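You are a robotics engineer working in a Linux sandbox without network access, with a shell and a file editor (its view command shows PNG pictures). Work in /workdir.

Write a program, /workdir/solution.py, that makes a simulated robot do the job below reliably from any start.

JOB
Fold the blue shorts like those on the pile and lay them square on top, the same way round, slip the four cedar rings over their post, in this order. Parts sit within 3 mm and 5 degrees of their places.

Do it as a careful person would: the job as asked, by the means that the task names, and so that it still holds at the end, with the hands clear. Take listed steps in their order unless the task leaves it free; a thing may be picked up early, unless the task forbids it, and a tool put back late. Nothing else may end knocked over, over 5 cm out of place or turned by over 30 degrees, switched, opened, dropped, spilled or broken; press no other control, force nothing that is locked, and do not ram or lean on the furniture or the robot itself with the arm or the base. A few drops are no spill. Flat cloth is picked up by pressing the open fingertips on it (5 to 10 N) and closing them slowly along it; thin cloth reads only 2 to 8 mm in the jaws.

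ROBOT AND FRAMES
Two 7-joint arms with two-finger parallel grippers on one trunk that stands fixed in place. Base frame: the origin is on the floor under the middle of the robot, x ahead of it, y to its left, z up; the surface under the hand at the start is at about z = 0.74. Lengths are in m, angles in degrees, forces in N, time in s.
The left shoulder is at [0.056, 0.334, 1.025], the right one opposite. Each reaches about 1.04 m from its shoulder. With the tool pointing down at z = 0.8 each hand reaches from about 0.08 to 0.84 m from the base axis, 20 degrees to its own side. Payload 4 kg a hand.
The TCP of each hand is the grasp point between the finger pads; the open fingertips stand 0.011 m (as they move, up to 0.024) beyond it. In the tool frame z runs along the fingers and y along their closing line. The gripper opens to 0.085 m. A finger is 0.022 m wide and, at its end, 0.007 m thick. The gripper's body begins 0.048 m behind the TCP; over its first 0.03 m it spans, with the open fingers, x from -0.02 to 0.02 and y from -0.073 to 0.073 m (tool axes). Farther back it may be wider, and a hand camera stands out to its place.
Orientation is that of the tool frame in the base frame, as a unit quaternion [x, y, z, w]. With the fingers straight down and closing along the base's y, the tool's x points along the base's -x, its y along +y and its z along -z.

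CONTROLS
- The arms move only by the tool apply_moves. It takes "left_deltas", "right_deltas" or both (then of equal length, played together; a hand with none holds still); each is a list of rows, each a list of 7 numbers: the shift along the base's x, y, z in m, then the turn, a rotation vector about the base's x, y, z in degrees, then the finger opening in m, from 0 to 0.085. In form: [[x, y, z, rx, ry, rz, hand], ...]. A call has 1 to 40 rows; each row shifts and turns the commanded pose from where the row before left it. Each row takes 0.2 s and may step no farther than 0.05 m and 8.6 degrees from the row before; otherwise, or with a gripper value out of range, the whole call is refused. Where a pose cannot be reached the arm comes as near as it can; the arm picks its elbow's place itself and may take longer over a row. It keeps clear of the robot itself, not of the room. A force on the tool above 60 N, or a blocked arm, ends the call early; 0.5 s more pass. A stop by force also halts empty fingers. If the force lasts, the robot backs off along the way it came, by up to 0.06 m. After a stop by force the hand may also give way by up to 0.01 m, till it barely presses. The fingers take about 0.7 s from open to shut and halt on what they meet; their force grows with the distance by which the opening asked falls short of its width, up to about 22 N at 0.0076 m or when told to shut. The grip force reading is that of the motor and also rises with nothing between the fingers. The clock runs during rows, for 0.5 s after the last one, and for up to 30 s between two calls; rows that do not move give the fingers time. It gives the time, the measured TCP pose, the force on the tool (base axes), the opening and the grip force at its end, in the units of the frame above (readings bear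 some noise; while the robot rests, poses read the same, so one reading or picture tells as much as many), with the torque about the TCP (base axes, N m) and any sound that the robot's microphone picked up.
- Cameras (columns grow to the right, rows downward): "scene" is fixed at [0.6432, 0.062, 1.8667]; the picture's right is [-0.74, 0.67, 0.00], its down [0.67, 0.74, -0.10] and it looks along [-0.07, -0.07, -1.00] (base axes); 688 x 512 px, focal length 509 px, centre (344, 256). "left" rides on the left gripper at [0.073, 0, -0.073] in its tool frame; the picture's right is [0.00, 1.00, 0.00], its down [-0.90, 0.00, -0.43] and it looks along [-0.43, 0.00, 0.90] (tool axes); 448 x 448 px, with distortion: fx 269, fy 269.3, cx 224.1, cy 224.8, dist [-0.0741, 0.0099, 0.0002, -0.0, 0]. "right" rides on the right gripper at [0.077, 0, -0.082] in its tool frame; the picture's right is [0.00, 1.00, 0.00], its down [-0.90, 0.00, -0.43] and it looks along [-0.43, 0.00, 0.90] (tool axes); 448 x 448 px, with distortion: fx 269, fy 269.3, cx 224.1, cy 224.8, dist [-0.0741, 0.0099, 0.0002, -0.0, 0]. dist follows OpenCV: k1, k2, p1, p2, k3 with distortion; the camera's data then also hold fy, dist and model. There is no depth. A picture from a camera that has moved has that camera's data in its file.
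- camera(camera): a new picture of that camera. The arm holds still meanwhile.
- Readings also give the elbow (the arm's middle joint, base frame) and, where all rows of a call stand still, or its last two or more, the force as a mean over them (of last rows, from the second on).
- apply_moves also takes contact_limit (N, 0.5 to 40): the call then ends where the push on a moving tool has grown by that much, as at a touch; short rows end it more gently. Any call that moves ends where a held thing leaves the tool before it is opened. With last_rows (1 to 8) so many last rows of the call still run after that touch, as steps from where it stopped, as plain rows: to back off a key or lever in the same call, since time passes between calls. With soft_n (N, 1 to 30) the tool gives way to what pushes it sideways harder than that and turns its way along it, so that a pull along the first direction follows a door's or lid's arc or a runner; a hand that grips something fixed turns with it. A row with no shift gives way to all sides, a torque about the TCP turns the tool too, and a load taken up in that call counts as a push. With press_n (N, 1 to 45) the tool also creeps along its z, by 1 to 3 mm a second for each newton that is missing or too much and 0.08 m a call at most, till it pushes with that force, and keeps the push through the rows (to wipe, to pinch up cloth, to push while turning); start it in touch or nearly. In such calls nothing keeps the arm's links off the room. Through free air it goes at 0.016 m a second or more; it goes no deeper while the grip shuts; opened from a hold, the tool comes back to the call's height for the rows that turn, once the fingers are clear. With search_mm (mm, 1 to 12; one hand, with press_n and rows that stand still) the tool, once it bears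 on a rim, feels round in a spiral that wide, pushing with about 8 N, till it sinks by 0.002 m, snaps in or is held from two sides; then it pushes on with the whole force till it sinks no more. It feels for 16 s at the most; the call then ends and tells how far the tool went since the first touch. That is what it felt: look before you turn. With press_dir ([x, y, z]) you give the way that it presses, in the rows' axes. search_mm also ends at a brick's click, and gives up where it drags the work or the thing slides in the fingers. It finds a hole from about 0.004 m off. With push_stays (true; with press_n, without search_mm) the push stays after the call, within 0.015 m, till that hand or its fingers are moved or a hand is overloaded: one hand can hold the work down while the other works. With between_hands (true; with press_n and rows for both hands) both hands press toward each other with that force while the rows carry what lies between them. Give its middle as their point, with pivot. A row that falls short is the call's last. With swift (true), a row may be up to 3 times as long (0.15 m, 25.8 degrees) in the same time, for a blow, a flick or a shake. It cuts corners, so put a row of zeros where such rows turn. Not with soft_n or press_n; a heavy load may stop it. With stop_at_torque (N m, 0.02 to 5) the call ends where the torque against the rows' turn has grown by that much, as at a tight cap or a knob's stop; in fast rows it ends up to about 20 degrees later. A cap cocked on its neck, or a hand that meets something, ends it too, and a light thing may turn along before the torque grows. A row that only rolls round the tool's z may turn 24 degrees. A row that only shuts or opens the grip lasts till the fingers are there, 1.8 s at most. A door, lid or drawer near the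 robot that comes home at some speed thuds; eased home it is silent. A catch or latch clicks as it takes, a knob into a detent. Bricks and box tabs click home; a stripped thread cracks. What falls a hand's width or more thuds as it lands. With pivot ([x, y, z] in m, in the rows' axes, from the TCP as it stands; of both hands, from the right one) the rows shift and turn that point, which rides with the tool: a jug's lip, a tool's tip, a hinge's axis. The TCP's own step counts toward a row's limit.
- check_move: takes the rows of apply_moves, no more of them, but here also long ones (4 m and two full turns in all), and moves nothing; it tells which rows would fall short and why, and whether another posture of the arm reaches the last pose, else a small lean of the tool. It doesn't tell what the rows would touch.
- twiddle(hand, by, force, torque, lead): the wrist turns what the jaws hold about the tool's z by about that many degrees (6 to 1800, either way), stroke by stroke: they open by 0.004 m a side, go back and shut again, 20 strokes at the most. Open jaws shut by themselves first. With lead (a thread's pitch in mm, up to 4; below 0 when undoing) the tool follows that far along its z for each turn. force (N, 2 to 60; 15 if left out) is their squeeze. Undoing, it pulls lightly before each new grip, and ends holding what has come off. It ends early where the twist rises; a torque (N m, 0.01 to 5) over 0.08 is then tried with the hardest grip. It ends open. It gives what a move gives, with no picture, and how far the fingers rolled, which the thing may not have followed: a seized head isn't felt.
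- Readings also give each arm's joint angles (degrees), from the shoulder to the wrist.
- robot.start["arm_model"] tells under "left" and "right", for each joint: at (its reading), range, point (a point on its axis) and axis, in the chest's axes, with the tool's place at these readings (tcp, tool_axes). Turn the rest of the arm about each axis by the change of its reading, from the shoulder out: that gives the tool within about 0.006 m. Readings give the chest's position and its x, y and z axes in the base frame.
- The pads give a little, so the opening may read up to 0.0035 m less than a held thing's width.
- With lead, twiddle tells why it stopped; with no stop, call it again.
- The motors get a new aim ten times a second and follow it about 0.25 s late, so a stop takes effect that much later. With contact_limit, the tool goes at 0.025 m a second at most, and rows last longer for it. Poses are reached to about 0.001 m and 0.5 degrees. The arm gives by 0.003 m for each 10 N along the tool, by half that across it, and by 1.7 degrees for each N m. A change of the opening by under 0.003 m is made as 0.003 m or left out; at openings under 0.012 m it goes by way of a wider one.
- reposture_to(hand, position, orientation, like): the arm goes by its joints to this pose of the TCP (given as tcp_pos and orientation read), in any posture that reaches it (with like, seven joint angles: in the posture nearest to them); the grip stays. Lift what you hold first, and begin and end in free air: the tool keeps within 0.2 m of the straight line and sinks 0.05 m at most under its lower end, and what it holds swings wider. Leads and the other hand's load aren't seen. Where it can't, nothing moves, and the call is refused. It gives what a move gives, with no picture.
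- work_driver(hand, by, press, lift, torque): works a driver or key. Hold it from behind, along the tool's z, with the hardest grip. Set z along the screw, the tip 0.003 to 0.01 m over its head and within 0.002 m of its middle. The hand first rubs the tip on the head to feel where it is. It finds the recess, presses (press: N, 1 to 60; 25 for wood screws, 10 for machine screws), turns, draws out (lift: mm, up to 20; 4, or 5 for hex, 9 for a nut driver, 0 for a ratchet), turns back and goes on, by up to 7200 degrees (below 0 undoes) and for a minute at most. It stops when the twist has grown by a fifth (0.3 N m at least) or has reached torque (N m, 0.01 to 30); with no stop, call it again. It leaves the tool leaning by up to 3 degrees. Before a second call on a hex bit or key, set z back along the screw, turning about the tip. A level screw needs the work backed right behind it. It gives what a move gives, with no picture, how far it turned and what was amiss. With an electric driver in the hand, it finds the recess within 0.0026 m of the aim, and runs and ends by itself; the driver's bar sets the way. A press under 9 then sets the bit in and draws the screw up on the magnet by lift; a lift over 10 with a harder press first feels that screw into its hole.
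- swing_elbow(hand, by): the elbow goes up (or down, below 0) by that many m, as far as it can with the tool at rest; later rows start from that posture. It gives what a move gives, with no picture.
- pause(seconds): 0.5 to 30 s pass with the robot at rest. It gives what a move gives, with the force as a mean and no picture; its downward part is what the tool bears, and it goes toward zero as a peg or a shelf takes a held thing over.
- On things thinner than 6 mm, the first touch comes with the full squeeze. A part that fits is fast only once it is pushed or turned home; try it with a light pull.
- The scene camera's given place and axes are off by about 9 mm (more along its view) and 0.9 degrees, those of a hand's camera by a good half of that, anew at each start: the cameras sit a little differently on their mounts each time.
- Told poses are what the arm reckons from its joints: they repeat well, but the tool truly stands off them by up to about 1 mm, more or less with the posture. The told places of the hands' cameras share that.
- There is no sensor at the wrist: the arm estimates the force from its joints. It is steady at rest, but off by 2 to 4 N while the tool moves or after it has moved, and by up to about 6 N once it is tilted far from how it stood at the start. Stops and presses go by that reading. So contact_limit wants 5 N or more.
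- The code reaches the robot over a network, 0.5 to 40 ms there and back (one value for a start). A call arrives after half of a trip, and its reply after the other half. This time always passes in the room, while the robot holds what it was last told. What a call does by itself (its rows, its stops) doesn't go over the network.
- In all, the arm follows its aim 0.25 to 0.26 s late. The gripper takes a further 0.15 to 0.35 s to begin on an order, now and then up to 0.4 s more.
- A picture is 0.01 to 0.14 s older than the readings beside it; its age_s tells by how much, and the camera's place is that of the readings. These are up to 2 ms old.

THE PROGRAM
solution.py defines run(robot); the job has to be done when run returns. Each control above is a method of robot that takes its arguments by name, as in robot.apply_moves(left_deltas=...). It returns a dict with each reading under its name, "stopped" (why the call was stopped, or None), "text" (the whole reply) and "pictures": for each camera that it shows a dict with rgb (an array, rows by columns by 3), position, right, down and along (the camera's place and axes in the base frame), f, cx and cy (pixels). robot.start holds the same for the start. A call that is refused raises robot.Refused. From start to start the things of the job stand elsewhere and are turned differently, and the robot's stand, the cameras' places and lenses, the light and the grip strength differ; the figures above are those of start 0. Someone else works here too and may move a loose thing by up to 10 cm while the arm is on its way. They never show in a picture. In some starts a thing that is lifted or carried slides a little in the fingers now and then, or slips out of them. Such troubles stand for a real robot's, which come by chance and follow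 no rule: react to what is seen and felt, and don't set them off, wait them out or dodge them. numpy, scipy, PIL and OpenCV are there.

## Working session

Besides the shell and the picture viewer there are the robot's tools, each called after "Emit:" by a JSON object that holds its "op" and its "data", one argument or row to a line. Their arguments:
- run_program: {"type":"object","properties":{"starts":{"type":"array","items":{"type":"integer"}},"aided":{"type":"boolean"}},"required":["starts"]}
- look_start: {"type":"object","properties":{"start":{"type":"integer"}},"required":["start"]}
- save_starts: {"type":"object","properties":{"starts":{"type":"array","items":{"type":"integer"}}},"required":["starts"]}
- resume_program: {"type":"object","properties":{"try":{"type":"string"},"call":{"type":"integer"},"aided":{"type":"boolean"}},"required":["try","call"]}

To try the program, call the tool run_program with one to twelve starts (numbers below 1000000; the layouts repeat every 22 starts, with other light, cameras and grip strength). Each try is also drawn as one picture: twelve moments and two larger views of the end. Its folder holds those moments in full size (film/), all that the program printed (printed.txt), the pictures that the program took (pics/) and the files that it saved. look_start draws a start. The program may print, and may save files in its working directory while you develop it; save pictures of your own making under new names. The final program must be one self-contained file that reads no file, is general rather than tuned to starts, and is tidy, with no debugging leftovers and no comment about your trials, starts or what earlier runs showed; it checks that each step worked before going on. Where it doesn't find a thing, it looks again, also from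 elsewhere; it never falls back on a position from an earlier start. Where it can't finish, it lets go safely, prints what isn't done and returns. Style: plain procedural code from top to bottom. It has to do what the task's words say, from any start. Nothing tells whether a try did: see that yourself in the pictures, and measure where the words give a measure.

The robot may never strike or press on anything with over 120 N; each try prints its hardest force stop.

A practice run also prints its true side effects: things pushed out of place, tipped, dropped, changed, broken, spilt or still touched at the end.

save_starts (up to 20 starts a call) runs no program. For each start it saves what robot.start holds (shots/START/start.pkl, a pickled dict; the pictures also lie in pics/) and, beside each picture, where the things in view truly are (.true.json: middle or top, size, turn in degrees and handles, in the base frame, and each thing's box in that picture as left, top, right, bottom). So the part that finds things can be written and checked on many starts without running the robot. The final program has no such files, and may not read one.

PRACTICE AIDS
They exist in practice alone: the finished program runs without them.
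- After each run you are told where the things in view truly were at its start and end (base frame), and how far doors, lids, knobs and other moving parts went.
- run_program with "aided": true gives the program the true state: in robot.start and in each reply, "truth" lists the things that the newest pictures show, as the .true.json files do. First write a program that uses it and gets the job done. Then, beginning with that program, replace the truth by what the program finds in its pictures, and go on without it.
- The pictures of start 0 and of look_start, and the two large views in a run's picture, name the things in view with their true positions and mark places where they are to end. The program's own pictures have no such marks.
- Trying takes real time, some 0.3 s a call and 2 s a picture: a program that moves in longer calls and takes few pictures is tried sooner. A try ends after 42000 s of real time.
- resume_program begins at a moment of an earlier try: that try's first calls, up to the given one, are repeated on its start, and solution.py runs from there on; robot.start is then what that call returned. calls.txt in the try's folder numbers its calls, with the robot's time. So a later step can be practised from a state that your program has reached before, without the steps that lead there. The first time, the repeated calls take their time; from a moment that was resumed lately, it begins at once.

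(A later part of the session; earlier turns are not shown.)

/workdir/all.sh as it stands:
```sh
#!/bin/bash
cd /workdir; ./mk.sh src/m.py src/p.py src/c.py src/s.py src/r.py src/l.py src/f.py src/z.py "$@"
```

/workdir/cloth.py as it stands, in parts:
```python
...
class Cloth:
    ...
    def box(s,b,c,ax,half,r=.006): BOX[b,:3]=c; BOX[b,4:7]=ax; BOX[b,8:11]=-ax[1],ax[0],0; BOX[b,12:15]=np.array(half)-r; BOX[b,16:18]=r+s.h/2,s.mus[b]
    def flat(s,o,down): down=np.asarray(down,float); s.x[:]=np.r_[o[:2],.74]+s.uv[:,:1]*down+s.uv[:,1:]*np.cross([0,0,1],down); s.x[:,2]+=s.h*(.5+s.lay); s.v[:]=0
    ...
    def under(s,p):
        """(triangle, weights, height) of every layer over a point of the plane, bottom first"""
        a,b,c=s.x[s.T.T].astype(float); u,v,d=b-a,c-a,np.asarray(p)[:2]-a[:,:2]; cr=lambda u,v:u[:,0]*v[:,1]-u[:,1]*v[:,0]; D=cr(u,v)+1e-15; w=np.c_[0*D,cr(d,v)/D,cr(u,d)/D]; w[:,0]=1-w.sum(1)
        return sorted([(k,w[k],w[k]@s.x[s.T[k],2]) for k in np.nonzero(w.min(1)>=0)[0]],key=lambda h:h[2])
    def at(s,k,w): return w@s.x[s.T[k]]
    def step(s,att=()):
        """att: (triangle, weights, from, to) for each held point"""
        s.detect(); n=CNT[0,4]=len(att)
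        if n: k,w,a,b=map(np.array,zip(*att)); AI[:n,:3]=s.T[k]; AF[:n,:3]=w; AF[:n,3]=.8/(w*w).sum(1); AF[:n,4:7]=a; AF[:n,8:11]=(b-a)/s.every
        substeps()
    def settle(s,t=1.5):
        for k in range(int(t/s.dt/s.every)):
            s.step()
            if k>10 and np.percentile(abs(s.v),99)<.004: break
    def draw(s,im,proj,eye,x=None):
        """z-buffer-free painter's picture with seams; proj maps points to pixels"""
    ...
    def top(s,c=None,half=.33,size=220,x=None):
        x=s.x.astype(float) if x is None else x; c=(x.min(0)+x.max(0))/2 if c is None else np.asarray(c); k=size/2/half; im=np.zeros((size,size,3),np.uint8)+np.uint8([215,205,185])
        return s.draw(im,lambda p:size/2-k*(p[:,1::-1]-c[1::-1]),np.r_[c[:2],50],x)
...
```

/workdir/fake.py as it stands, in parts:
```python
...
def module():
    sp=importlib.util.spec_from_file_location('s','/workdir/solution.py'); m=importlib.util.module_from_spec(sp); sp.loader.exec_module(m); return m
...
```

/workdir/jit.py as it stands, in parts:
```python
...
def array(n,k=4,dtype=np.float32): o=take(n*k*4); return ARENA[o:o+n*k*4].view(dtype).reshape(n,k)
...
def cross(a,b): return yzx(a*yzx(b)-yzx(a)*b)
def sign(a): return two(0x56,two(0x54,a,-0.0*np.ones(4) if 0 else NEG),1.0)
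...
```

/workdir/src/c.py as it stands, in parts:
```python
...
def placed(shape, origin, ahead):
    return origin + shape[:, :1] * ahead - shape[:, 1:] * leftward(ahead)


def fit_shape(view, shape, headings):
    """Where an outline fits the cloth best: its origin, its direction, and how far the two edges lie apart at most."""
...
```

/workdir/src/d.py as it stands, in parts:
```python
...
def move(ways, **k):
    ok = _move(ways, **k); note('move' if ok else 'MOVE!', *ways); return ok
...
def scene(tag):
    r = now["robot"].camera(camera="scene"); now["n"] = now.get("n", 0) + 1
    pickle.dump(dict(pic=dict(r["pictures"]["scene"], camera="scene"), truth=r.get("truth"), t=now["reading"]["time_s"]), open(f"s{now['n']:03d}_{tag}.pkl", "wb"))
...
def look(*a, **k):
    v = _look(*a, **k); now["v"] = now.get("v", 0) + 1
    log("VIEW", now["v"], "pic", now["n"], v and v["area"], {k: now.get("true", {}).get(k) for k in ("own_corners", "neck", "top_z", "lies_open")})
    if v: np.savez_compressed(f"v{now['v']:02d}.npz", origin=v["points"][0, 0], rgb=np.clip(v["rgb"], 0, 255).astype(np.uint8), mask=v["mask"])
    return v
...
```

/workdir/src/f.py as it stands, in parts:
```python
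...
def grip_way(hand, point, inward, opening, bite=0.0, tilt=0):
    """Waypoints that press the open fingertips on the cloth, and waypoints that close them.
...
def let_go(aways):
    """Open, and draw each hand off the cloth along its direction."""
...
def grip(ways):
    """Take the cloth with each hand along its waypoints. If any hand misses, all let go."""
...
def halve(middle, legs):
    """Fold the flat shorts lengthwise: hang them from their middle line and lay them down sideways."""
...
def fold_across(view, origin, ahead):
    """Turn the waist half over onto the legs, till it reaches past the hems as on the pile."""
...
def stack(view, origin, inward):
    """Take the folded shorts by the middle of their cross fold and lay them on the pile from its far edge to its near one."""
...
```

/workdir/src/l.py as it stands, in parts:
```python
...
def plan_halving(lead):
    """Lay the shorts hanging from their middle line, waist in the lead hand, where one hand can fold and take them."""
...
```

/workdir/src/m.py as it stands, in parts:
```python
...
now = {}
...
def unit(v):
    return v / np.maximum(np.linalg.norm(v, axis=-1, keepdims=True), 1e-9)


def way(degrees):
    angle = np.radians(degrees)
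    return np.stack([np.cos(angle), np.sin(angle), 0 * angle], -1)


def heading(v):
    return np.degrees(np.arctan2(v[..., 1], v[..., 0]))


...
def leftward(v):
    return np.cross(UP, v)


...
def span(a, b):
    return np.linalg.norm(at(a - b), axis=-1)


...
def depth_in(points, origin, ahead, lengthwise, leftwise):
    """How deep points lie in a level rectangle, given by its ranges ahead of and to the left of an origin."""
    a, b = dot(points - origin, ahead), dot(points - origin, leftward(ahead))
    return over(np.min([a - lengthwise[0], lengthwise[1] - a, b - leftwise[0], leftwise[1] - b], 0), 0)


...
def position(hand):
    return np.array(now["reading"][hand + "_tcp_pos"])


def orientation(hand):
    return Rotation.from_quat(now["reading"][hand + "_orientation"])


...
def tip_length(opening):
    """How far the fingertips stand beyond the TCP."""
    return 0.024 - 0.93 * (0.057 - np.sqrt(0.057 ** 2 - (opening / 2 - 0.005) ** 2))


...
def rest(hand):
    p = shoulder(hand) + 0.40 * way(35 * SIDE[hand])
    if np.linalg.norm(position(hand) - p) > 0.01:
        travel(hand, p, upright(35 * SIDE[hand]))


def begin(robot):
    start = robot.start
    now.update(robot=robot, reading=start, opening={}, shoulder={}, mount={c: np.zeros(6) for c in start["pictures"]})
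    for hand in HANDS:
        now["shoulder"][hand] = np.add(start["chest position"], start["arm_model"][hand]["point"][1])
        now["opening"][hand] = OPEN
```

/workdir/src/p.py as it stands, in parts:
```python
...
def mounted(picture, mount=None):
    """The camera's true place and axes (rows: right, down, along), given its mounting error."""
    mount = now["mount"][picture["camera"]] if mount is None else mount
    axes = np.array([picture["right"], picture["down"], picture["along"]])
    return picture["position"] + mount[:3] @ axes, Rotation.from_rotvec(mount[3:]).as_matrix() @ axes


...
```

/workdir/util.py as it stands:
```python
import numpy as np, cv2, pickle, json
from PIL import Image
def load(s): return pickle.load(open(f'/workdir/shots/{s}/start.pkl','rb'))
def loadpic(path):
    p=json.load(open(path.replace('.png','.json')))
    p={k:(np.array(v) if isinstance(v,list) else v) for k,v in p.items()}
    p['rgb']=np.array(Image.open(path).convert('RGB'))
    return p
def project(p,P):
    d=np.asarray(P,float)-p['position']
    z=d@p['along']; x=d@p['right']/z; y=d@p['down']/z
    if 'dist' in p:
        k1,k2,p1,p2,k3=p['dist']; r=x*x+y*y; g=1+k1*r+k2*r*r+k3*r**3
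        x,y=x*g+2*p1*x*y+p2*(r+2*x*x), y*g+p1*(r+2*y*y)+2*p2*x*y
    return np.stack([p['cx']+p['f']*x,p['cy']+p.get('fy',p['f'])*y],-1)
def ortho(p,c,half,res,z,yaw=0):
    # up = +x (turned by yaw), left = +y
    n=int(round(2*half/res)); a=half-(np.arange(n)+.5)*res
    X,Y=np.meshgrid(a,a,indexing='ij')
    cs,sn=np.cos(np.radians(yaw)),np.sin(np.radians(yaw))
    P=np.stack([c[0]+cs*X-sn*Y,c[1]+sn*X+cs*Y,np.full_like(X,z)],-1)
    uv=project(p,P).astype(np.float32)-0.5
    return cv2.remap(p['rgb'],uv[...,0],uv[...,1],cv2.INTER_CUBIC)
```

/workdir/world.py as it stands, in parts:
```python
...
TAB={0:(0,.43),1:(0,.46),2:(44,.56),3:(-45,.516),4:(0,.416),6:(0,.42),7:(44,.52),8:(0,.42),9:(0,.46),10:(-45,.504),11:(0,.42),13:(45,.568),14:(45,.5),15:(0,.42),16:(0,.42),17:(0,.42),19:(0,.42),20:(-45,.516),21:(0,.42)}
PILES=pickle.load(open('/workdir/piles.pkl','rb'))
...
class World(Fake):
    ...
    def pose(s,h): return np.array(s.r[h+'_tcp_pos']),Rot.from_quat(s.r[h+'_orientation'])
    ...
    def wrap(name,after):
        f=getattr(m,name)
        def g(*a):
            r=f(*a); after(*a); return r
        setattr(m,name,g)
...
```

View /workdir/v/a.png

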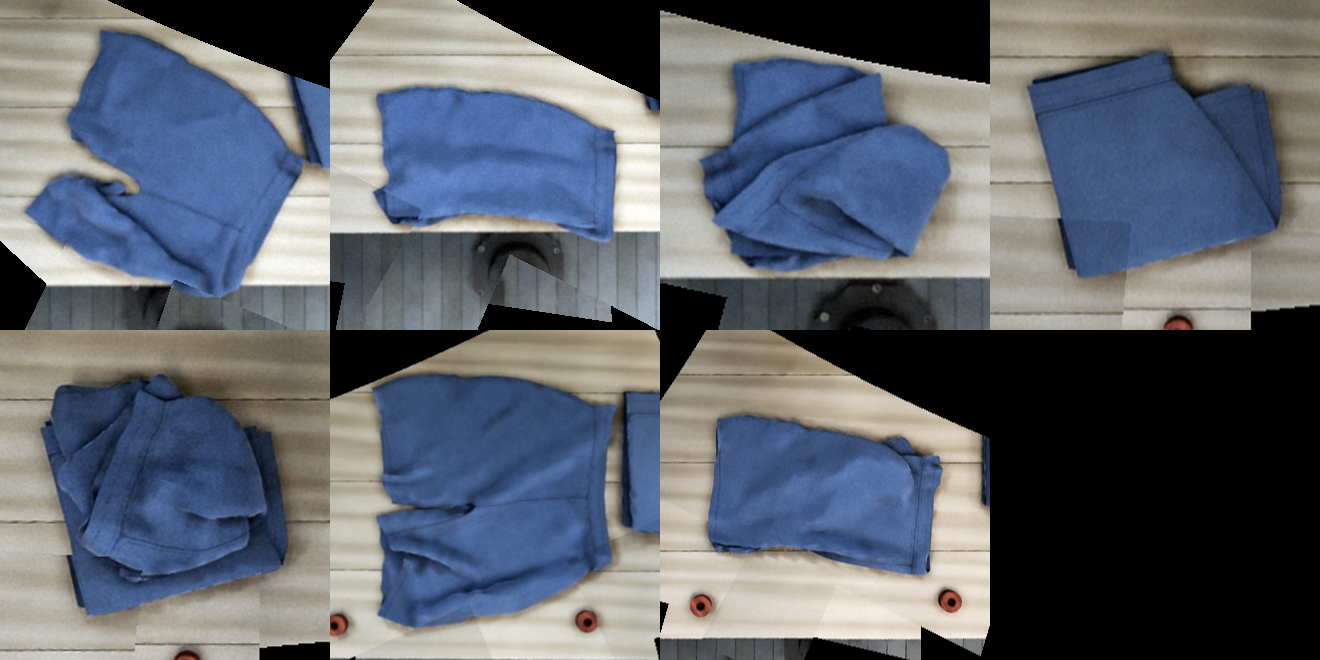

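```bash
cd /workdir && cat > sim.py <<'E'
# stand-in world with my own cloth model, driven by the real program
import sys,os,time,pickle,numpy as np,cv2
from scipy.spatial.transform import Rotation as Rot
import cloth as C
from world import World,PILES,TAB
from fake import Fake,module
UP=np.array([0,0,1.])
class Sim(World):
    def __init__(s,st,m,**kw):
        super().__init__(st,m); s.cloth=('none',0,0); s.c=C.Cloth(**kw); s.att={h:{} for h in m.HANDS}; s.awake=0; s.film=[]; s.filming=0; s.simt=0; s.toponly=False; s.quiet=False
        s.c.box(0,s.O+s.A*.36+.64*UP,s.A,(.36,.8,.1)); o,a=s.pile; l=m.leftward(a)
        s.c.box(1,o+a*.13-l*.093+.74*UP,a,(.13,.093,.031),.004); s.c.box(2,o+a*.095-l*.145+.74*UP,a,(.095,.145,.03),.004)
        s.cur={h:s.state(h) for h in m.HANDS}; s.hist={h:[] for h in m.HANDS}
    def flag(s,kind,v):
        if not s.quiet: s.warn[kind]=round(max(s.warn.get(kind,0),float(v)),3)
    def state(s,h):
        """fingertip frames as 14 numbers"""
        p,R=s.pose(h); g=s.op[h]; M=R.as_matrix(); t=p+M[:,2]*s.m.tip_length(g); return np.r_[t,M.T.ravel(),g]
    def tips(s,q):
        M=q[3:12].reshape(3,3); return [q[:3]+k*(max(q[12],s.wad)/2+.001)*M[1] for k in (1,-1)],M
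    wad=.004
    def advance(s,goal,T):
        c=s.c; n=int(round(T/.008)); first=dict(s.cur)
        for h in goal: s.hist[h]=s.hist[h][-30:] or [first[h]]*30
        for j in range(n):
            att=[]
            for h in goal:
                H=s.hist[h]; H.append(first[h]+(goal[h]-first[h])*(j+1)/n); a,b=np.mean(H[-26:-1],0),np.mean(H[-25:],0); A=s.att[h]
                if b[12]>a[12]+1e-6 and b[12]>.012 and A and a[12]>s.least[h]+.004: A.clear()
                ta,Ma=s.tips(a); tb,Mb=s.tips(b)
                for f in (0,1):
                    low=tb[f]-Mb[0]*.01*np.clip(4*Mb[0,2],-1,1)
                    if f not in A and b[12]>.008 and (b[12]<a[12]-1e-6 or abs(b[12]-a[12])<1e-7 and np.linalg.norm((b-a)[:2])>2e-4 and low[2]<s.floor(low)+.003) and low[2]<s.floor(low)+.012:
                        pts=[]
                        for u in ((-.009,0,.009) if abs(Mb[0,2])<.3 else np.array([.01,.003])*-np.sign(Mb[0,2])):
                            hit=c.under(tb[f]+u*Mb[0]); hit=hit[-1:] if s.toponly else hit
                            pts+=[[k,w,Mb@(c.at(k,w)-tb[f]),np.array([u,0,-.001-.0022*i])] for i,(k,w,z) in enumerate(hit)]
                        if pts: A[f]=pts; s.least=getattr(s,'least',{}); s.least[h]=b[12]
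                    if f in A and b[12]>.05 and tb[f][2]>s.floor(low)+.02: del A[f]
                    for pt in A.get(f,()):
                        o=pt[2]; pt[2]=o+np.clip(pt[3]-o,-.0008,.0008); att.append((pt[0],pt[1],ta[f]+o@Ma,tb[f]+pt[2]@Mb))
                if A: s.least[h]=min(s.least[h],b[12])
            if att: s.awake=60
            if s.awake:
                c.step(att); s.simt+=.008
                if not att: s.awake=s.awake-1 if np.percentile(abs(c.v),98)<.01 or s.awake<30 else s.awake-.15; s.awake=max(s.awake,0)
                if s.filming and int(s.simt/s.filming)>len(s.film): s.film.append(c.x.copy())
        s.cur=dict(goal)
    def floor(s,p):
        o,a=s.pile; return .74+.031*(s.m.depth_in(p,o,a,(0,.26),(-.29,0))>0)
    def check(s):
        World.check(s) if not s.quiet else 0
        g={h:s.state(h) for h in s.m.HANDS}
        if s.jump: s.cur=g; s.hist={h:[] for h in g}
        else: s.advance(g,.2+(5*max(abs(g[h][12]-s.cur[h][12]) for h in g) if max(np.linalg.norm(g[h][:3]-s.cur[h][:3]) for h in g)<.012 else 0))
    jump=False
    def apply_moves(s,**k):
        World.apply_moves(s,**k); s.advance(s.cur,.5)
        for h in s.m.HANDS:
            if h in s.held and s.held[h][0] is None: s.r[h+'_finger_gap']=.006 if s.att[h] else 0.
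        return s.r
    def reposture_to(s,**k):
        s.jump=True; r=World.reposture_to(s,**k); s.jump=False; s.advance(s.cur,1.5); return r
    def camera(s,camera):
        r=World.camera(s,camera); pic=r['pictures'][camera]; m=s.m
        if camera!='scene':
            eye,ax=m.mounted(dict(pic,camera=camera),s.mount[camera]); K=np.array([[pic['f'],0,pic['cx']],[0,pic['fy'],pic['cy']],[0,0,1]]); q=(s.c.x-eye)@ax.T
            if q[:,2].min()>.05 and (abs(q[:,:2]/q[:,2:]).max(1)).min()<.95:
                def proj(P):
                    q=(P-eye)@ax.T; xy=np.clip(q[:,:2]/q[:,2:],-1.5,1.5); r=(xy*xy).sum(1,keepdims=True); return xy*(1+pic['dist'][0]*r+pic['dist'][1]*r*r)*K[[0,1],[0,1]]+K[:2,2]-.5
                pic['rgb']=cv2.GaussianBlur(s.c.draw(pic['rgb'],proj,eye),(0,0),.5)
        return r
    def mark(s,u,v):
        d=np.linalg.norm(s.c.uv-[u,v],axis=1); return s.c.x[d<d.min()+1e-6].mean(0).astype(float)
    def shot(s,label='',size=200,half=.33,c=None,pile=False,x=None):
        x=s.c.x.astype(float) if x is None else x; c=(x.min(0)+x.max(0))/2 if c is None else c; im=s.c.top(c,half,size,x)
        if pile: cv2.polylines(im,[np.round(size/2-size/2/half*(s.m.placed(s.m.FOLDED,*s.pile)[:,1::-1]-c[1::-1])).astype(np.int32)],True,(255,0,0),1)
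        im=np.ascontiguousarray(im[...,::-1]); cv2.putText(im,label,(2,11),0,.38,(0,0,200),1,cv2.LINE_AA); return im
    def side(s,look,size=200,half=.33,x=None):
        x=s.c.x.astype(float) if x is None else x; c=(x.min(0)+x.max(0))/2; look=np.asarray(look,float); look/=np.linalg.norm(look); r=np.cross(look,UP); r/=np.linalg.norm(r); d=np.cross(look,r)
        im=np.zeros((size,size,3),np.uint8)+np.uint8(235); return np.ascontiguousarray(s.c.draw(im,lambda p:size/2+size/2/half*np.c_[(p-c)@r,(p-c)@d],c-50*look,x)[...,::-1])
def setup(st,**kw):
    """program module and world, as after the survey and with rings and post out of the way"""
    m=module(); w=Sim(st,m,**kw); m.log=lambda *a:0; m.begin(w); m.now.update(table=(m.at(w.O,.74),w.A),pile=(m.at(w.pile[0],.74),w.pile[1]),things=[],looked='left',mount=dict(w.mount)); w.rings=[]; w.post=np.array([9,9,0.]); w.c.flat((9,9),(1,0,0))
    for h in m.HANDS: m.rest(h)
    return m,w
def grid(ims,n): ims=ims+[ims[0]*0]*(-len(ims)%n); cv2.imwrite('/workdir/v/a.png',np.vstack([np.hstack(ims[k:k+n]) for k in range(0,len(ims),n)]))
E
./all.sh; cat > x1.py <<'E'
from sim import *
ims=[]
for kw in (dict(bend=.012),dict(bend=.02),dict(bend=.03)):
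    m,w=setup(6,**kw); t=time.time(); D=m.unit(np.array([.392,.92,0])); N=np.array([.56,-.126,.745]); w.c.flat(N,D); w.c.settle()
    m.now['halving']={h:m.plan_halving(h) for h in m.HANDS}; ims.append(w.shot(str(kw)))
    m.halve(N,[w.mark(.46,.03),w.mark(.46,-.03)]); ims.append(w.shot(f'top {w.c.x[:,2].max():.3f}'))
    v=m.look(w.c.x.mean(0).astype(float),.48,.008); o,a,mf=m.fit_shape(v,m.HALVED,[m.heading(w.mark(.28,0)-w.mark(0,0))]); m.fold_across(v,o,a); ims.append(w.shot(f'top {w.c.x[:,2].max():.3f}',half=.22))
    v=m.look(w.c.x.mean(0).astype(float),.42,.012); o,a,mf=m.fit_shape(v,m.FOLDED,[m.heading(-a)]); m.stack(v,o,a);  ims.append(w.shot(f'top {w.c.x[:,2].max():.3f}',half=.22,pile=True))
    print(kw,time.time()-t,w.simt,w.warn)
grid(ims,4)
E
python x1.py
```

```text
{'bend': 0.012} 19.132832050323486 29.30399999999766 {'j7': 179.243}
{'bend': 0.02} 18.766397714614868 28.66399999999773 {'j7': 165.352, 'reach': 0.048}
{'bend': 0.03} 19.263590335845947 29.30399999999766 {'j7': 179.641}
```

View /workdir/v/a.png

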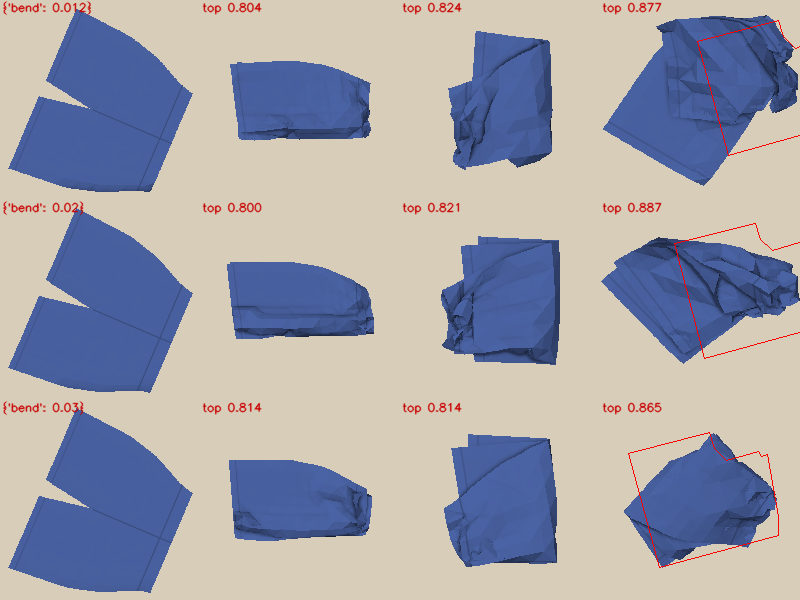

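```bash
cd /workdir && python - <<'E'
s=open('sim.py').read()
s=s.replace("""                    if f in A and b[12]>.05 and""","""                    if f==1 and len(A)==2 and A[0] and A[1] and not getattr(s,'seen',{}).get(h) is A[1]:
                        s.seen={**getattr(s,'seen',{}),h:A[1]}; uv=[np.mean([w@c.uv[c.T[k]] for k,w,_,_ in A[g][-1:]],0) for g in (0,1)]
                        d=[cv2.pointPolygonTest(s.rim,(float(u[0]*1e3),float(u[1]*1e3)),True) for u in uv]
                        if not (min(uv[0][0],uv[1][0])>.3 and uv[0][1]*uv[1][1]<0): A[int(np.argmin(d)) if not s.inner else int(np.argmax([np.linalg.norm(t-c.x.mean(0)) for t in tb]))]=[]
                    if f in A and b[12]>.05 and""")
s=s.replace("    wad=.004\n","    wad=.008; inner=True; rim=np.float32([(0,.178),(.04,.186),(.15,.24),(.26,.27),(.46,.285),(.46,.03),(.28,0),(.46,-.03),(.46,-.285),(.26,-.27),(.15,-.24),(.04,-.186),(0,-.178)])*1e3\n")
open('sim.py','w').write(s)
E
cat > x1.py <<'E'
from sim import *
from multiprocessing import Pool
def job(kw):
    ims=[]; m,w=setup(6,**kw); t=time.time(); D=m.unit(np.array([.392,.92,0])); N=np.array([.56,-.126,.745]); w.c.flat(N,D); w.c.settle()
    m.now['halving']={h:m.plan_halving(h) for h in m.HANDS}
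    m.halve(N,[w.mark(.46,.03),w.mark(.46,-.03)]); ims.append(w.shot(f'{w.c.x[:,2].max():.3f} '+str(list(kw.values()))))
    v=m.look(w.c.x.mean(0).astype(float),.48,.008); o,a,mf=m.fit_shape(v,m.HALVED,[m.heading(w.mark(.28,0)-w.mark(0,0))]); m.fold_across(v,o,a); ims.append(w.shot(f'top {w.c.x[:,2].max():.3f}',half=.22))
    v=m.look(w.c.x.mean(0).astype(float),.42,.012); o,a,mf=m.fit_shape(v,m.FOLDED,[m.heading(-a)]); m.stack(v,o,a);  ims.append(w.shot(f'top {w.c.x[:,2].max():.3f}',half=.22,pile=True))
    print(kw,time.time()-t,w.simt,w.warn); return ims
grid(sum(Pool(2).map(job,[dict(bend=b,mu=mu,squash=sq) for b in (.015,.025) for mu in (.2,.5) for sq in (1,.01)]),[]),6)
E
export OMP_NUM_THREADS=1; python x1.py
```

```text
{'bend': 0.015, 'mu': 0.2, 'squash': 1} 16.645708322525024 28.271999999997774 {'reach': 0.055, 'j7': 179.91}
{'bend': 0.015, 'mu': 0.5, 'squash': 1} 17.87773323059082 28.463999999997753 {'reach': 0.055, 'j7': 179.609}
{'bend': 0.025, 'mu': 0.2, 'squash': 1} 17.09900712966919 27.50399999999786 {'reach': 0.054, 'j7': 179.805}
{'bend': 0.025, 'mu': 0.5, 'squash': 1} 18.480329275131226 28.807999999997715 {'reach': 0.041, 'j7': 179.954}
{'bend': 0.015, 'mu': 0.2, 'squash': 0.01} 18.85584807395935 28.183999999997784 {'reach': 0.026, 'j7': 179.32}
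{'bend': 0.015, 'mu': 0.5, 'squash': 0.01} 18.00931143760681 28.175999999997785 {'reach': 0.051, 'j7': 179.879}
{'bend': 0.025, 'mu': 0.2, 'squash': 0.01} 18.20750856399536 26.78399999999794 {'j7': 165.209, 'reach': 0.048}
{'bend': 0.025, 'mu': 0.5, 'squash': 0.01} 18.37517261505127 27.431999999997867 {'reach': 0.048}
```

View /workdir/v/a.png

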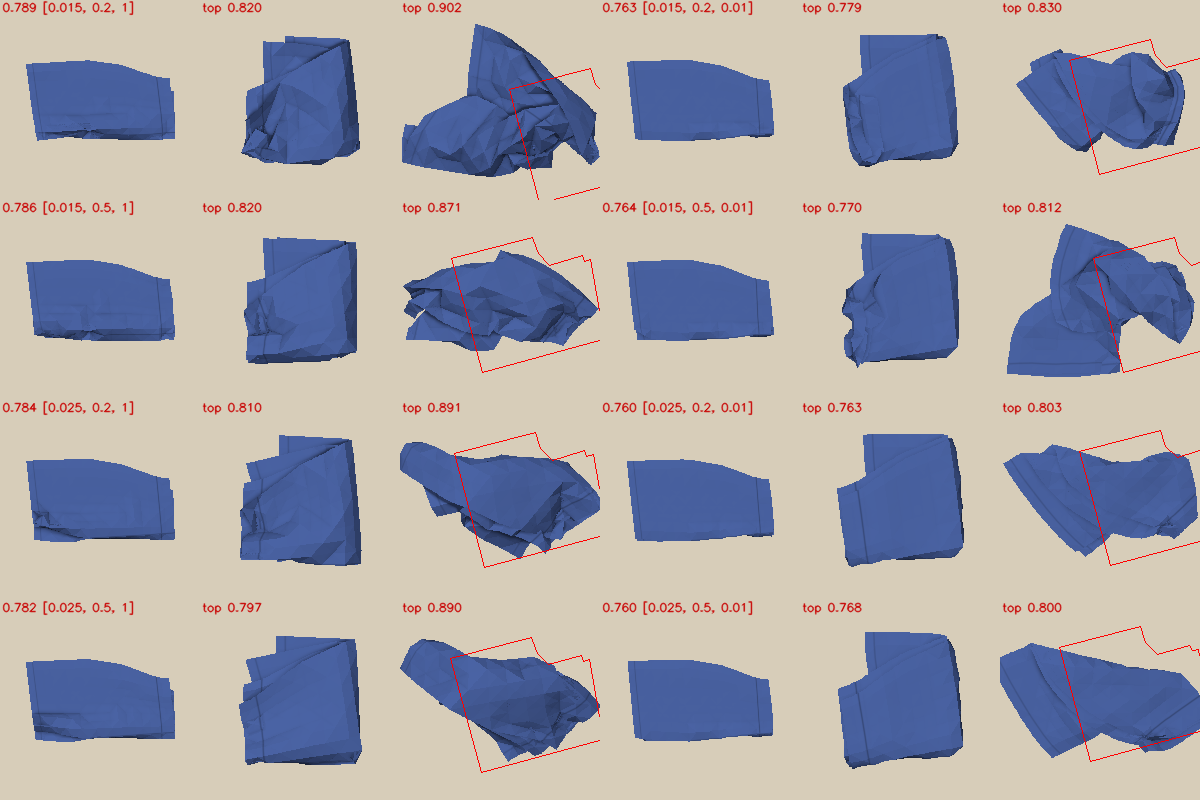

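```bash
cd /workdir && export OMP_NUM_THREADS=1; sed -i 's/m.heading(-a)/m.heading(a)/; s/for sq in (1,.01)/for sq in (1,.1)/; s/for b in (.015,.025)/for b in (.022,.035)/' x1.py; python x1.py
```

```text
(no output)
```

View /workdir/v/a.png

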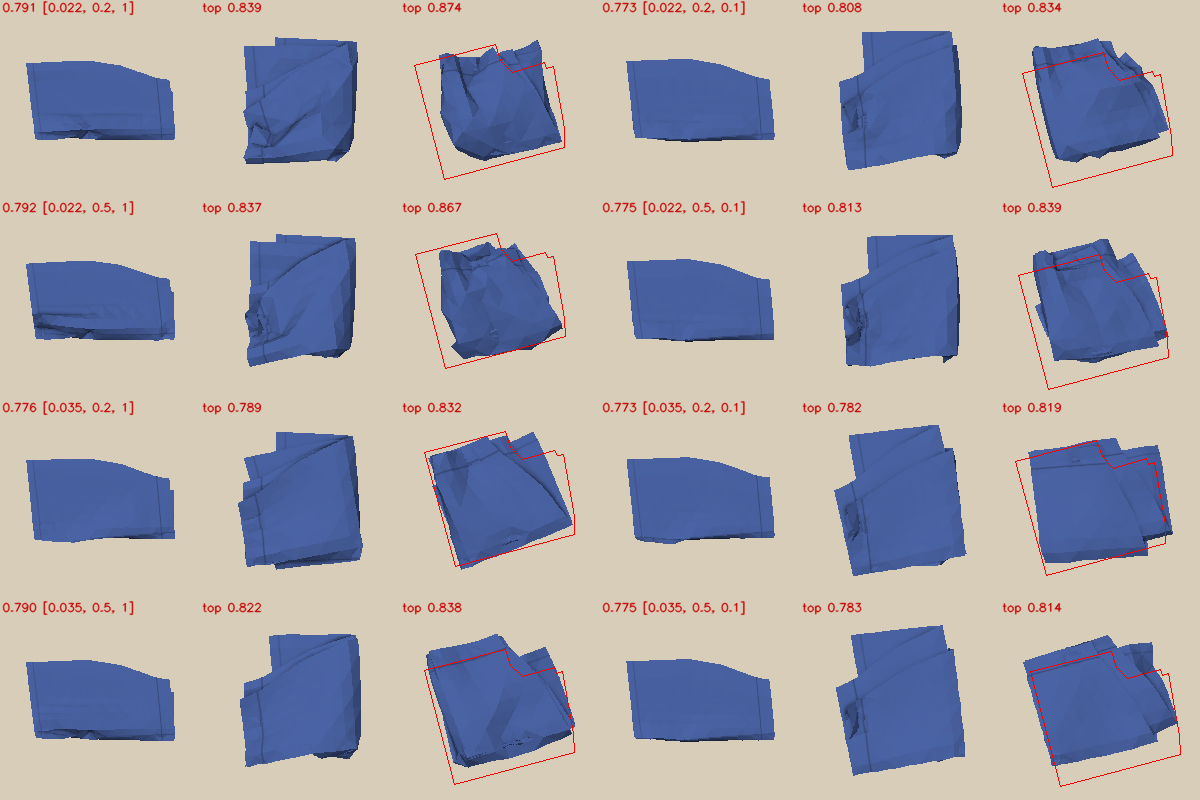

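```bash
cd /workdir && python - <<'E'
import glob,cv2,numpy as np
from util import *
rows=[]
for st in (11,55,99,143,187,209,33,77):
    f=sorted(glob.glob(f'runs/015_start{st}/pics/*scene.png')); r=[]
    for p in f[2:12]:
        r.append(cv2.resize(ortho(loadpic(p),(.72,-.03),.55,.004,.745),(130,130),interpolation=cv2.INTER_AREA)[...,::-1])
    rows.append(np.hstack(r+[r[0]*0]*(10-len(r))))
cv2.imwrite('v/a.png',np.vstack(rows))
ims=[]
for st in (11,55,99,143,187,209):
    f=sorted(glob.glob(f'runs/015_start{st}/pics/*left.png')); print(st,[x[-12:] for x in f])
    ims.append(np.hstack([cv2.resize(cv2.imread(p),(220,220),interpolation=cv2.INTER_AREA) for p in f[-4:-1]]))
cv2.imwrite('v/b.png',np.vstack([np.hstack(ims[k:k+2]) for k in (0,2,4)]))
E
```

```text
11 ['000_left.png', '044_left.png', '047_left.png', '050_left.png', '054_left.png']
55 ['000_left.png']Traceback (most recent call last):
  File "<stdin>", line 13, in <module>
    return _nx.concatenate(arrs, 1, dtype=dtype, casting=casting)
           ~~~~~~~~~~~~~~~^^^^^^^^^^^^^^^^^^^^^^^^^^^^^^^^^^^^^^^
ValueError: need at least one array to concatenate
```

View /workdir/v/a.png

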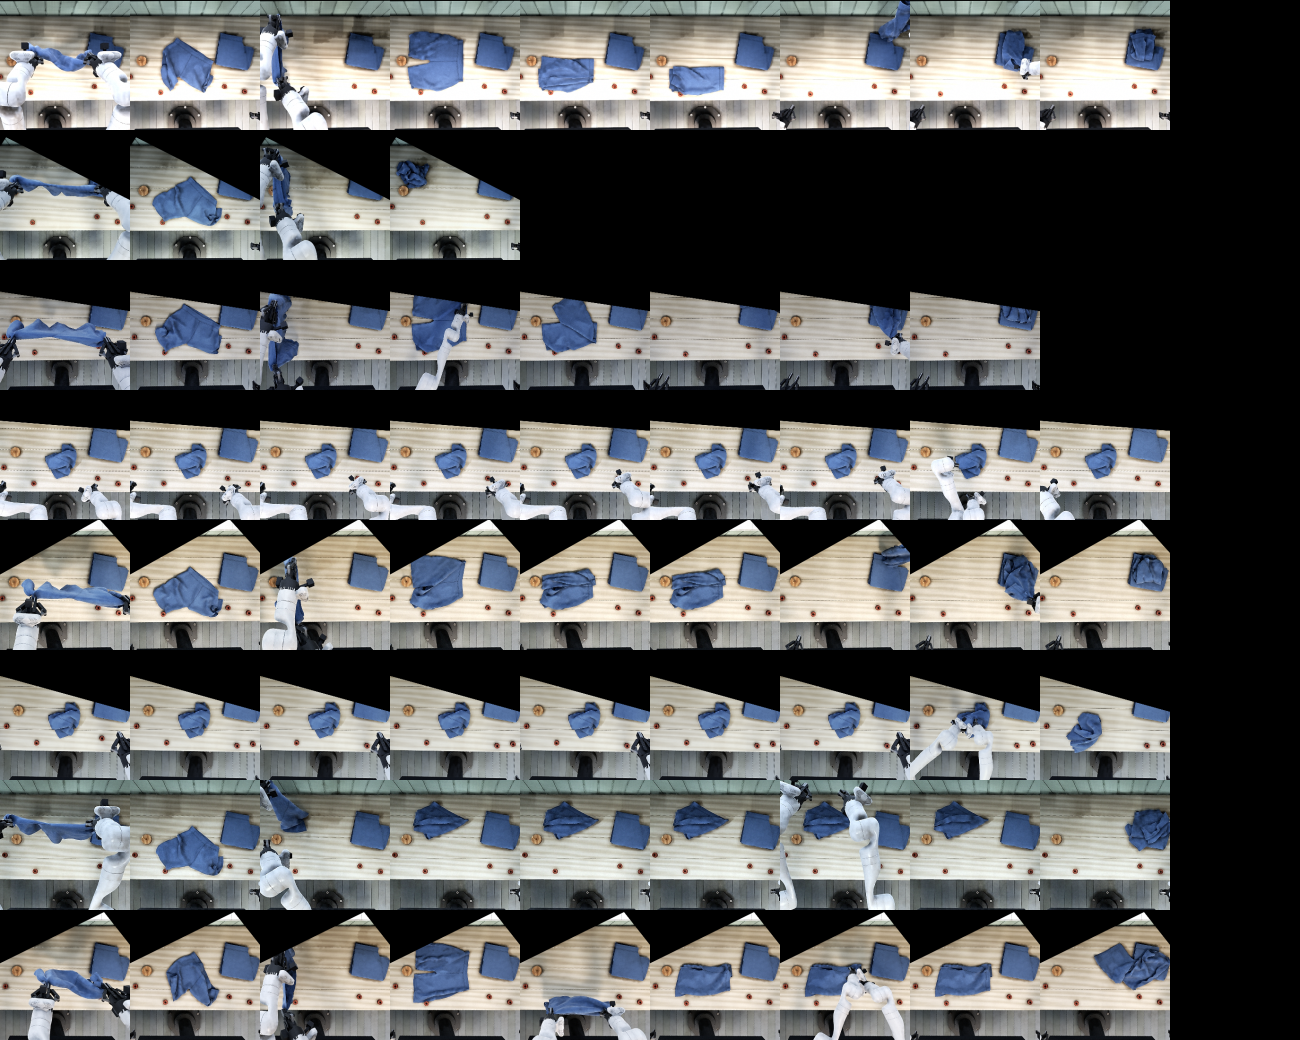

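View /workdir/v/b.png

```text
The path /workdir/v/b.png does not exist. Please provide a valid path.
```

```bash
cd /workdir && python - <<'E'
import glob,cv2,numpy as np
from util import *
f=sorted(glob.glob(f'runs/015_start11/pics/*left.png'))[1:]; r=[cv2.resize(cv2.imread(p),(300,300),interpolation=cv2.INTER_AREA) for p in f]
for p in f[:1]: q=loadpic(p); print(q['position'],q['along'])
f=sorted(glob.glob(f'runs/015_start11/pics/*right.png'))[1:]; r2=[cv2.resize(cv2.imread(p),(300,300),interpolation=cv2.INTER_AREA) for p in f]
f=sorted(glob.glob(f'runs/015_start11/pics/*scene.png')); r2+=[cv2.resize(ortho(loadpic(f[k]),(.55,.0),.3,.002,.745),(300,300))[...,::-1] for k in (6,7)]
cv2.imwrite('v/a.png',np.vstack([np.hstack(r),np.hstack(r2[:4])]))
E
grep -n "own_c\|top_z\|corners" runs/015_start11/printed.txt | cut -c1-260 | head -14
```

```text
[0.4157 0.338  1.0967] [ 0.262  -0.2581 -0.9299]
2:   TRUTH {'own_corners': [[0.717, 0.064, 0.741], [0.719, -0.112, 0.741], [0.683, 0.0, 0.761], [0.713, 0.009, 0.768]], 'neck': [0.73, 0.059, 0.764], 'lies_open': 0.21, 'top_z': 0.82}
7:   TRUTH {'own_corners': [[0.782, 0.216, 1.1], [0.779, -0.177, 1.076], [0.773, -0.18, 0.947], [0.831, 0.114, 0.811]], 'neck': [0.745, -0.046, 0.853], 'lies_open': 0.18, 'top_z': 1.244}
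8:   TRUTH {'own_corners': [[0.689, 0.209, 0.748], [0.628, -0.211, 0.756], [0.749, -0.226, 0.759], [0.954, 0.086, 0.754]], 'neck': [0.857, -0.074, 0.744], 'lies_open': 0.58, 'top_z': 0.791}
13:   TRUTH {'own_corners': [[0.955, 0.276, 0.804], [0.561, 0.236, 0.797], [0.599, 0.203, 1.229], [0.924, 0.215, 1.23]], 'neck': [0.769, 0.199, 1.223], 'lies_open': 0.17, 'top_z': 1.249}
15:   TRUTH {'own_corners': [[0.965, 0.298, 0.741], [0.587, 0.302, 0.742], [0.581, -0.137, 0.751], [0.936, -0.132, 0.75]], 'neck': [0.762, -0.14, 0.745], 'lies_open': 0.83, 'top_z': 0.78}
18:   TRUTH {'own_corners': [[0.616, 0.326, 0.755], [0.575, 0.299, 0.741], [0.57, -0.138, 0.75], [0.615, -0.137, 0.761]], 'neck': [0.753, -0.142, 0.742], 'lies_open': 0.5, 'top_z': 0.777}
20:   TRUTH {'own_corners': [[0.596, 0.279, 0.756], [0.565, 0.297, 0.741], [0.55, -0.138, 0.749], [0.512, -0.14, 0.749]], 'neck': [0.691, -0.143, 0.763], 'lies_open': 0.42, 'top_z': 0.79}
26:   TRUTH {'own_corners': [[0.986, -0.42, 0.753], [0.984, -0.449, 0.762], [0.972, -0.439, 1.242], [0.926, -0.466, 1.23]], 'neck': [0.997, -0.312, 1.218], 'lies_open': 0.08, 'top_z': 1.244}
27:   TRUTH {'own_corners': [[0.987, -0.423, 0.743], [1.001, -0.453, 0.758], [0.681, -0.371, 1.007], [0.679, -0.417, 1.012]], 'neck': [0.728, -0.286, 0.987], 'lies_open': 0.24, 'top_z': 1.023}
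29:   TRUTH {'own_corners': [[0.995, -0.425, 0.741], [1.021, -0.452, 0.752], [0.969, -0.441, 0.791], [0.95, -0.475, 0.806]], 'neck': [0.964, -0.294, 0.796], 'lies_open': 0.19, 'top_z': 0.838}
```

View /workdir/v/a.png

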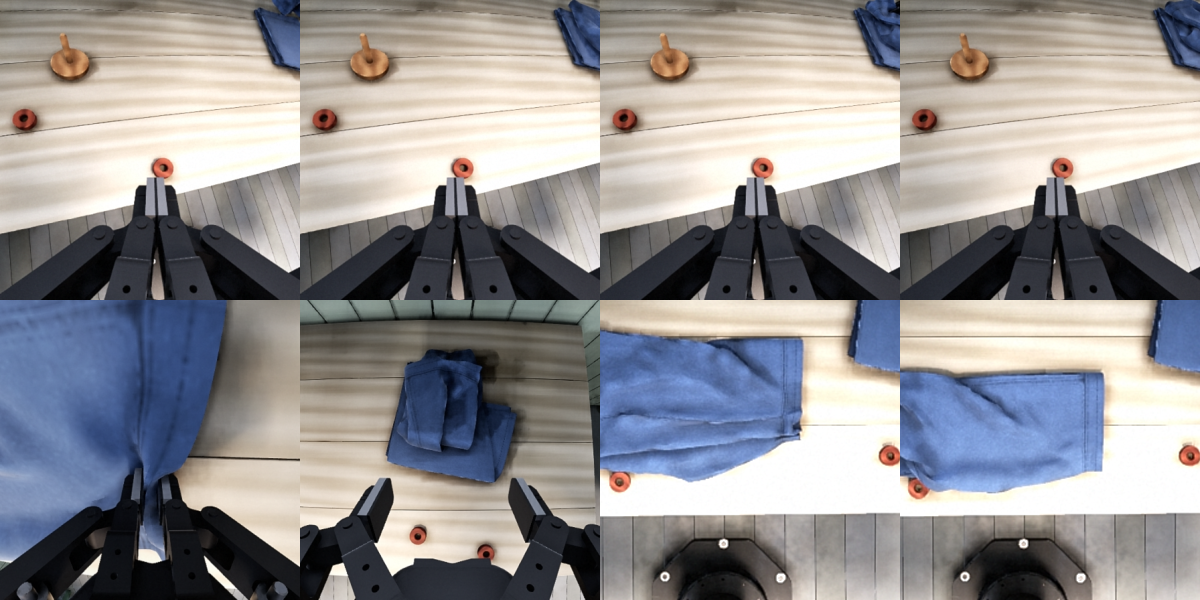

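```bash
cd /workdir && export OMP_NUM_THREADS=1; cat > x2.py <<'E'
from sim import *
from multiprocessing import Pool
def job(kw):
    ims=[]; m,w=setup(6,**kw); t=time.time(); D=m.unit(np.array([.392,.92,0])); N=np.array([.56,-.126,.745]); w.c.flat(N,D); w.c.settle()
    m.now['halving']={h:m.plan_halving(h) for h in m.HANDS}
    m.halve(N,[w.mark(.46,.03),w.mark(.46,-.03)]); top=w.c.x[:,2].max()
    N=w.mark(0,0); e=m.unit(m.at(w.mark(0,.178)-N)); dd=-m.leftward(e); dd*=np.sign(dd@(w.mark(.28,0)-N))
    m.grip({'right':m.grip_way('right',N+e*.11,dd,.06,.04,6)}); q=m.position('right'); R=m.orientation('right')
    m.move({'right':[(q+[0,.03,.12],),(q+[0,.05,.32],),(np.array([.6,-.05,1.26]),)]}); w.advance(w.cur,1)
    z=w.c.x[:,2].max(); ims.append(w.side(dd,half=.3)); ims.append(w.shot(f'{top:.3f} '+str(list(kw.values())),half=.3))
    s=f"{kw} Ndrop {z-w.mark(0,0)[2]:.3f} Wdrop {z-w.mark(0,.178)[2]:.3f} {z-w.mark(0,-.178)[2]:.3f} NW {m.span(w.mark(0,0),w.mark(0,.178)):.3f} {m.span(w.mark(0,0),w.mark(0,-.178)):.3f}"
    m.move({'right':[(np.array([.6,-.05,1.26])-dd*a-UP*h,) for a,h in ((-.1,.05),(.1,.26),(.33,.48))]}); m.let_go({'right':-dd}); ims.append(w.shot('',half=.3))
    return ims,s
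R=Pool(2).map(job,[dict(bend=b,mu=.4,squash=sq) for b in (.015,.022,.03,.04) for sq in (1,.2)]); grid(sum([r[0] for r in R],[]),6); print(*[r[1] for r in R],sep='\n')
E
python x2.py
```

```text
{'bend': 0.015, 'mu': 0.4, 'squash': 1} Ndrop 0.027 Wdrop 0.033 0.018 NW 0.073 0.120
{'bend': 0.015, 'mu': 0.4, 'squash': 0.2} Ndrop 0.042 Wdrop 0.030 0.020 NW 0.059 0.094
{'bend': 0.022, 'mu': 0.4, 'squash': 1} Ndrop 0.023 Wdrop 0.024 0.014 NW 0.081 0.125
{'bend': 0.022, 'mu': 0.4, 'squash': 0.2} Ndrop 0.032 Wdrop 0.043 0.028 NW 0.066 0.091
{'bend': 0.03, 'mu': 0.4, 'squash': 1} Ndrop 0.018 Wdrop 0.014 0.010 NW 0.093 0.150
{'bend': 0.03, 'mu': 0.4, 'squash': 0.2} Ndrop 0.012 Wdrop 0.009 0.008 NW 0.115 0.162
{'bend': 0.04, 'mu': 0.4, 'squash': 1} Ndrop 0.003 Wdrop 0.010 0.004 NW 0.134 0.176
{'bend': 0.04, 'mu': 0.4, 'squash': 0.2} Ndrop 0.006 Wdrop 0.015 0.006 NW 0.128 0.170
```

View /workdir/v/a.png

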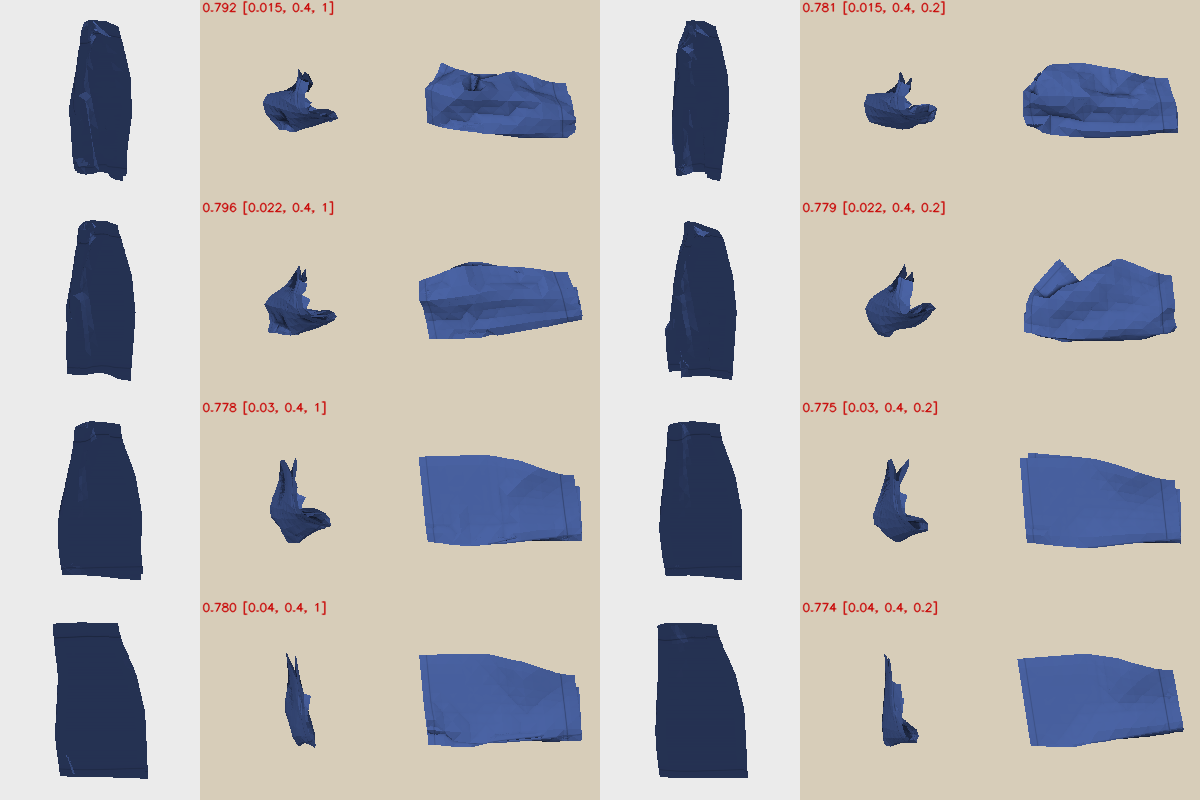

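```bash
cd /workdir && python - <<'E'
from fake import module
from world import PILES,TAB
import numpy as np
m=module(); SL,SR=np.array([.057,.334,0]),np.array([.057,-.334,0])
for st in sorted(PILES):
    o=m.at(np.r_[PILES[st][0][:2],0]); a=m.way(PILES[st][1]); P=lambda u,v:m.placed(np.array([(u,v)]),o,a)[0]
    ang,d=TAB.get(st,(np.nan,np.nan)); A=m.way(ang)
    print(st,'table',ang,d,'pile',o[:2].round(2),'turn',round(m.wrap(PILES[st][1]-ang)),'depth',round(o@A-d,2),'| L: fold end %.2f far %.2f | R: fold end %.2f %.2f far %.2f %.2f'%(m.span(P(.02,.02),SL),m.span(P(.26,.02),SL),m.span(P(.02,.02),SR),m.span(P(.02,.25),SR),m.span(P(.26,.02),SR),m.span(P(.26,.25),SR)),'L to outer end %.2f'%m.span(P(.02,.25),SL))
E
```

```text
0 table 0 0.43 pile [ 0.68 -0.25] turn -11 depth 0.25 | L: fold end 0.88 far 1.09 | R: fold end 0.64 0.62 far 0.88 0.86 L to outer end 1.03
1 table 0 0.46 pile [ 0.78 -0.34] turn -22 depth 0.32 | L: fold end 1.01 far 1.24 | R: fold end 0.73 0.69 far 0.96 0.93 L to outer end 1.12
2 table 44 0.56 pile [0.7  0.53] turn -22 depth 0.31 | L: fold end 0.69 far 0.93 | R: fold end 1.08 0.99 far 1.30 1.22 L to outer end 0.75
3 table -45 0.516 pile [ 0.35 -0.67] turn -2 depth 0.2 | L: fold end 1.07 far 1.29 | R: fold end 0.46 0.53 far 0.70 0.75 L to outer end 1.19
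4 table 0 0.416 pile [0.58 0.05] turn 7 depth 0.17 | L: fold end 0.63 far 0.83 | R: fold end 0.66 0.59 far 0.88 0.83 L to outer end 0.78
6 table 0 0.42 pile [ 0.66 -0.24] turn 15 depth 0.24 | L: fold end 0.86 far 1.00 | R: fold end 0.63 0.70 far 0.87 0.92 L to outer end 1.06
7 table 44 0.52 pile [0.68 0.42] turn -22 depth 0.26 | L: fold end 0.65 far 0.88 | R: fold end 0.98 0.90 far 1.20 1.14 L to outer end 0.74
8 table 0 0.42 pile [ 0.58 -0.33] turn 10 depth 0.16 | L: fold end 0.87 far 1.01 | R: fold end 0.55 0.63 far 0.78 0.85 L to outer end 1.08
9 table 0 0.46 pile [ 0.74 -0.33] turn -16 depth 0.28 | L: fold end 0.98 far 1.19 | R: fold end 0.70 0.68 far 0.93 0.92 L to outer end 1.11
10 table -45 0.504 pile [ 0.32 -0.79] turn -5 depth 0.28 | L: fold end 1.18 far 1.40 | R: fold end 0.55 0.64 far 0.79 0.85 L to outer end 1.30
11 table 0 0.42 pile [ 0.72 -0.24] turn -10 depth 0.3 | L: fold end 0.91 far 1.12 | R: fold end 0.69 0.67 far 0.92 0.90 L to outer end 1.05
13 table 45 0.568 pile [0.69 0.5 ] turn -14 depth 0.28 | L: fold end 0.68 far 0.91 | R: fold end 1.06 1.00 far 1.29 1.24 L to outer end 0.78
14 table 45 0.5 pile [0.72 0.24] turn -18 depth 0.18 | L: fold end 0.70 far 0.91 | R: fold end 0.90 0.88 far 1.13 1.12 L to outer end 0.85
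15 table 0 0.42 pile [ 0.68 -0.32] turn 1 depth 0.26 | L: fold end 0.93 far 1.10 | R: fold end 0.64 0.68 far 0.88 0.91 L to outer end 1.11
16 table 0 0.42 pile [ 0.55 -0.34] turn 21 depth 0.13 | L: fold end 0.86 far 0.95 | R: fold end 0.52 0.64 far 0.75 0.84 L to outer end 1.08
17 table 0 0.42 pile [ 0.62 -0.38] turn 11 depth 0.2 | L: fold end 0.94 far 1.07 | R: fold end 0.59 0.70 far 0.82 0.90 L to outer end 1.15
19 table 0 0.42 pile [ 0.65 -0.41] turn 9 depth 0.23 | L: fold end 0.97 far 1.11 | R: fold end 0.62 0.72 far 0.85 0.93 L to outer end 1.18
20 table -45 0.516 pile [ 0.42 -0.62] turn 0 depth 0.22 | L: fold end 1.04 far 1.27 | R: fold end 0.48 0.51 far 0.72 0.74 L to outer end 1.16
21 table 0 0.42 pile [ 0.59 -0.18] turn -2 depth 0.17 | L: fold end 0.77 far 0.96 | R: fold end 0.57 0.55 far 0.80 0.79 L to outer end 0.94
```

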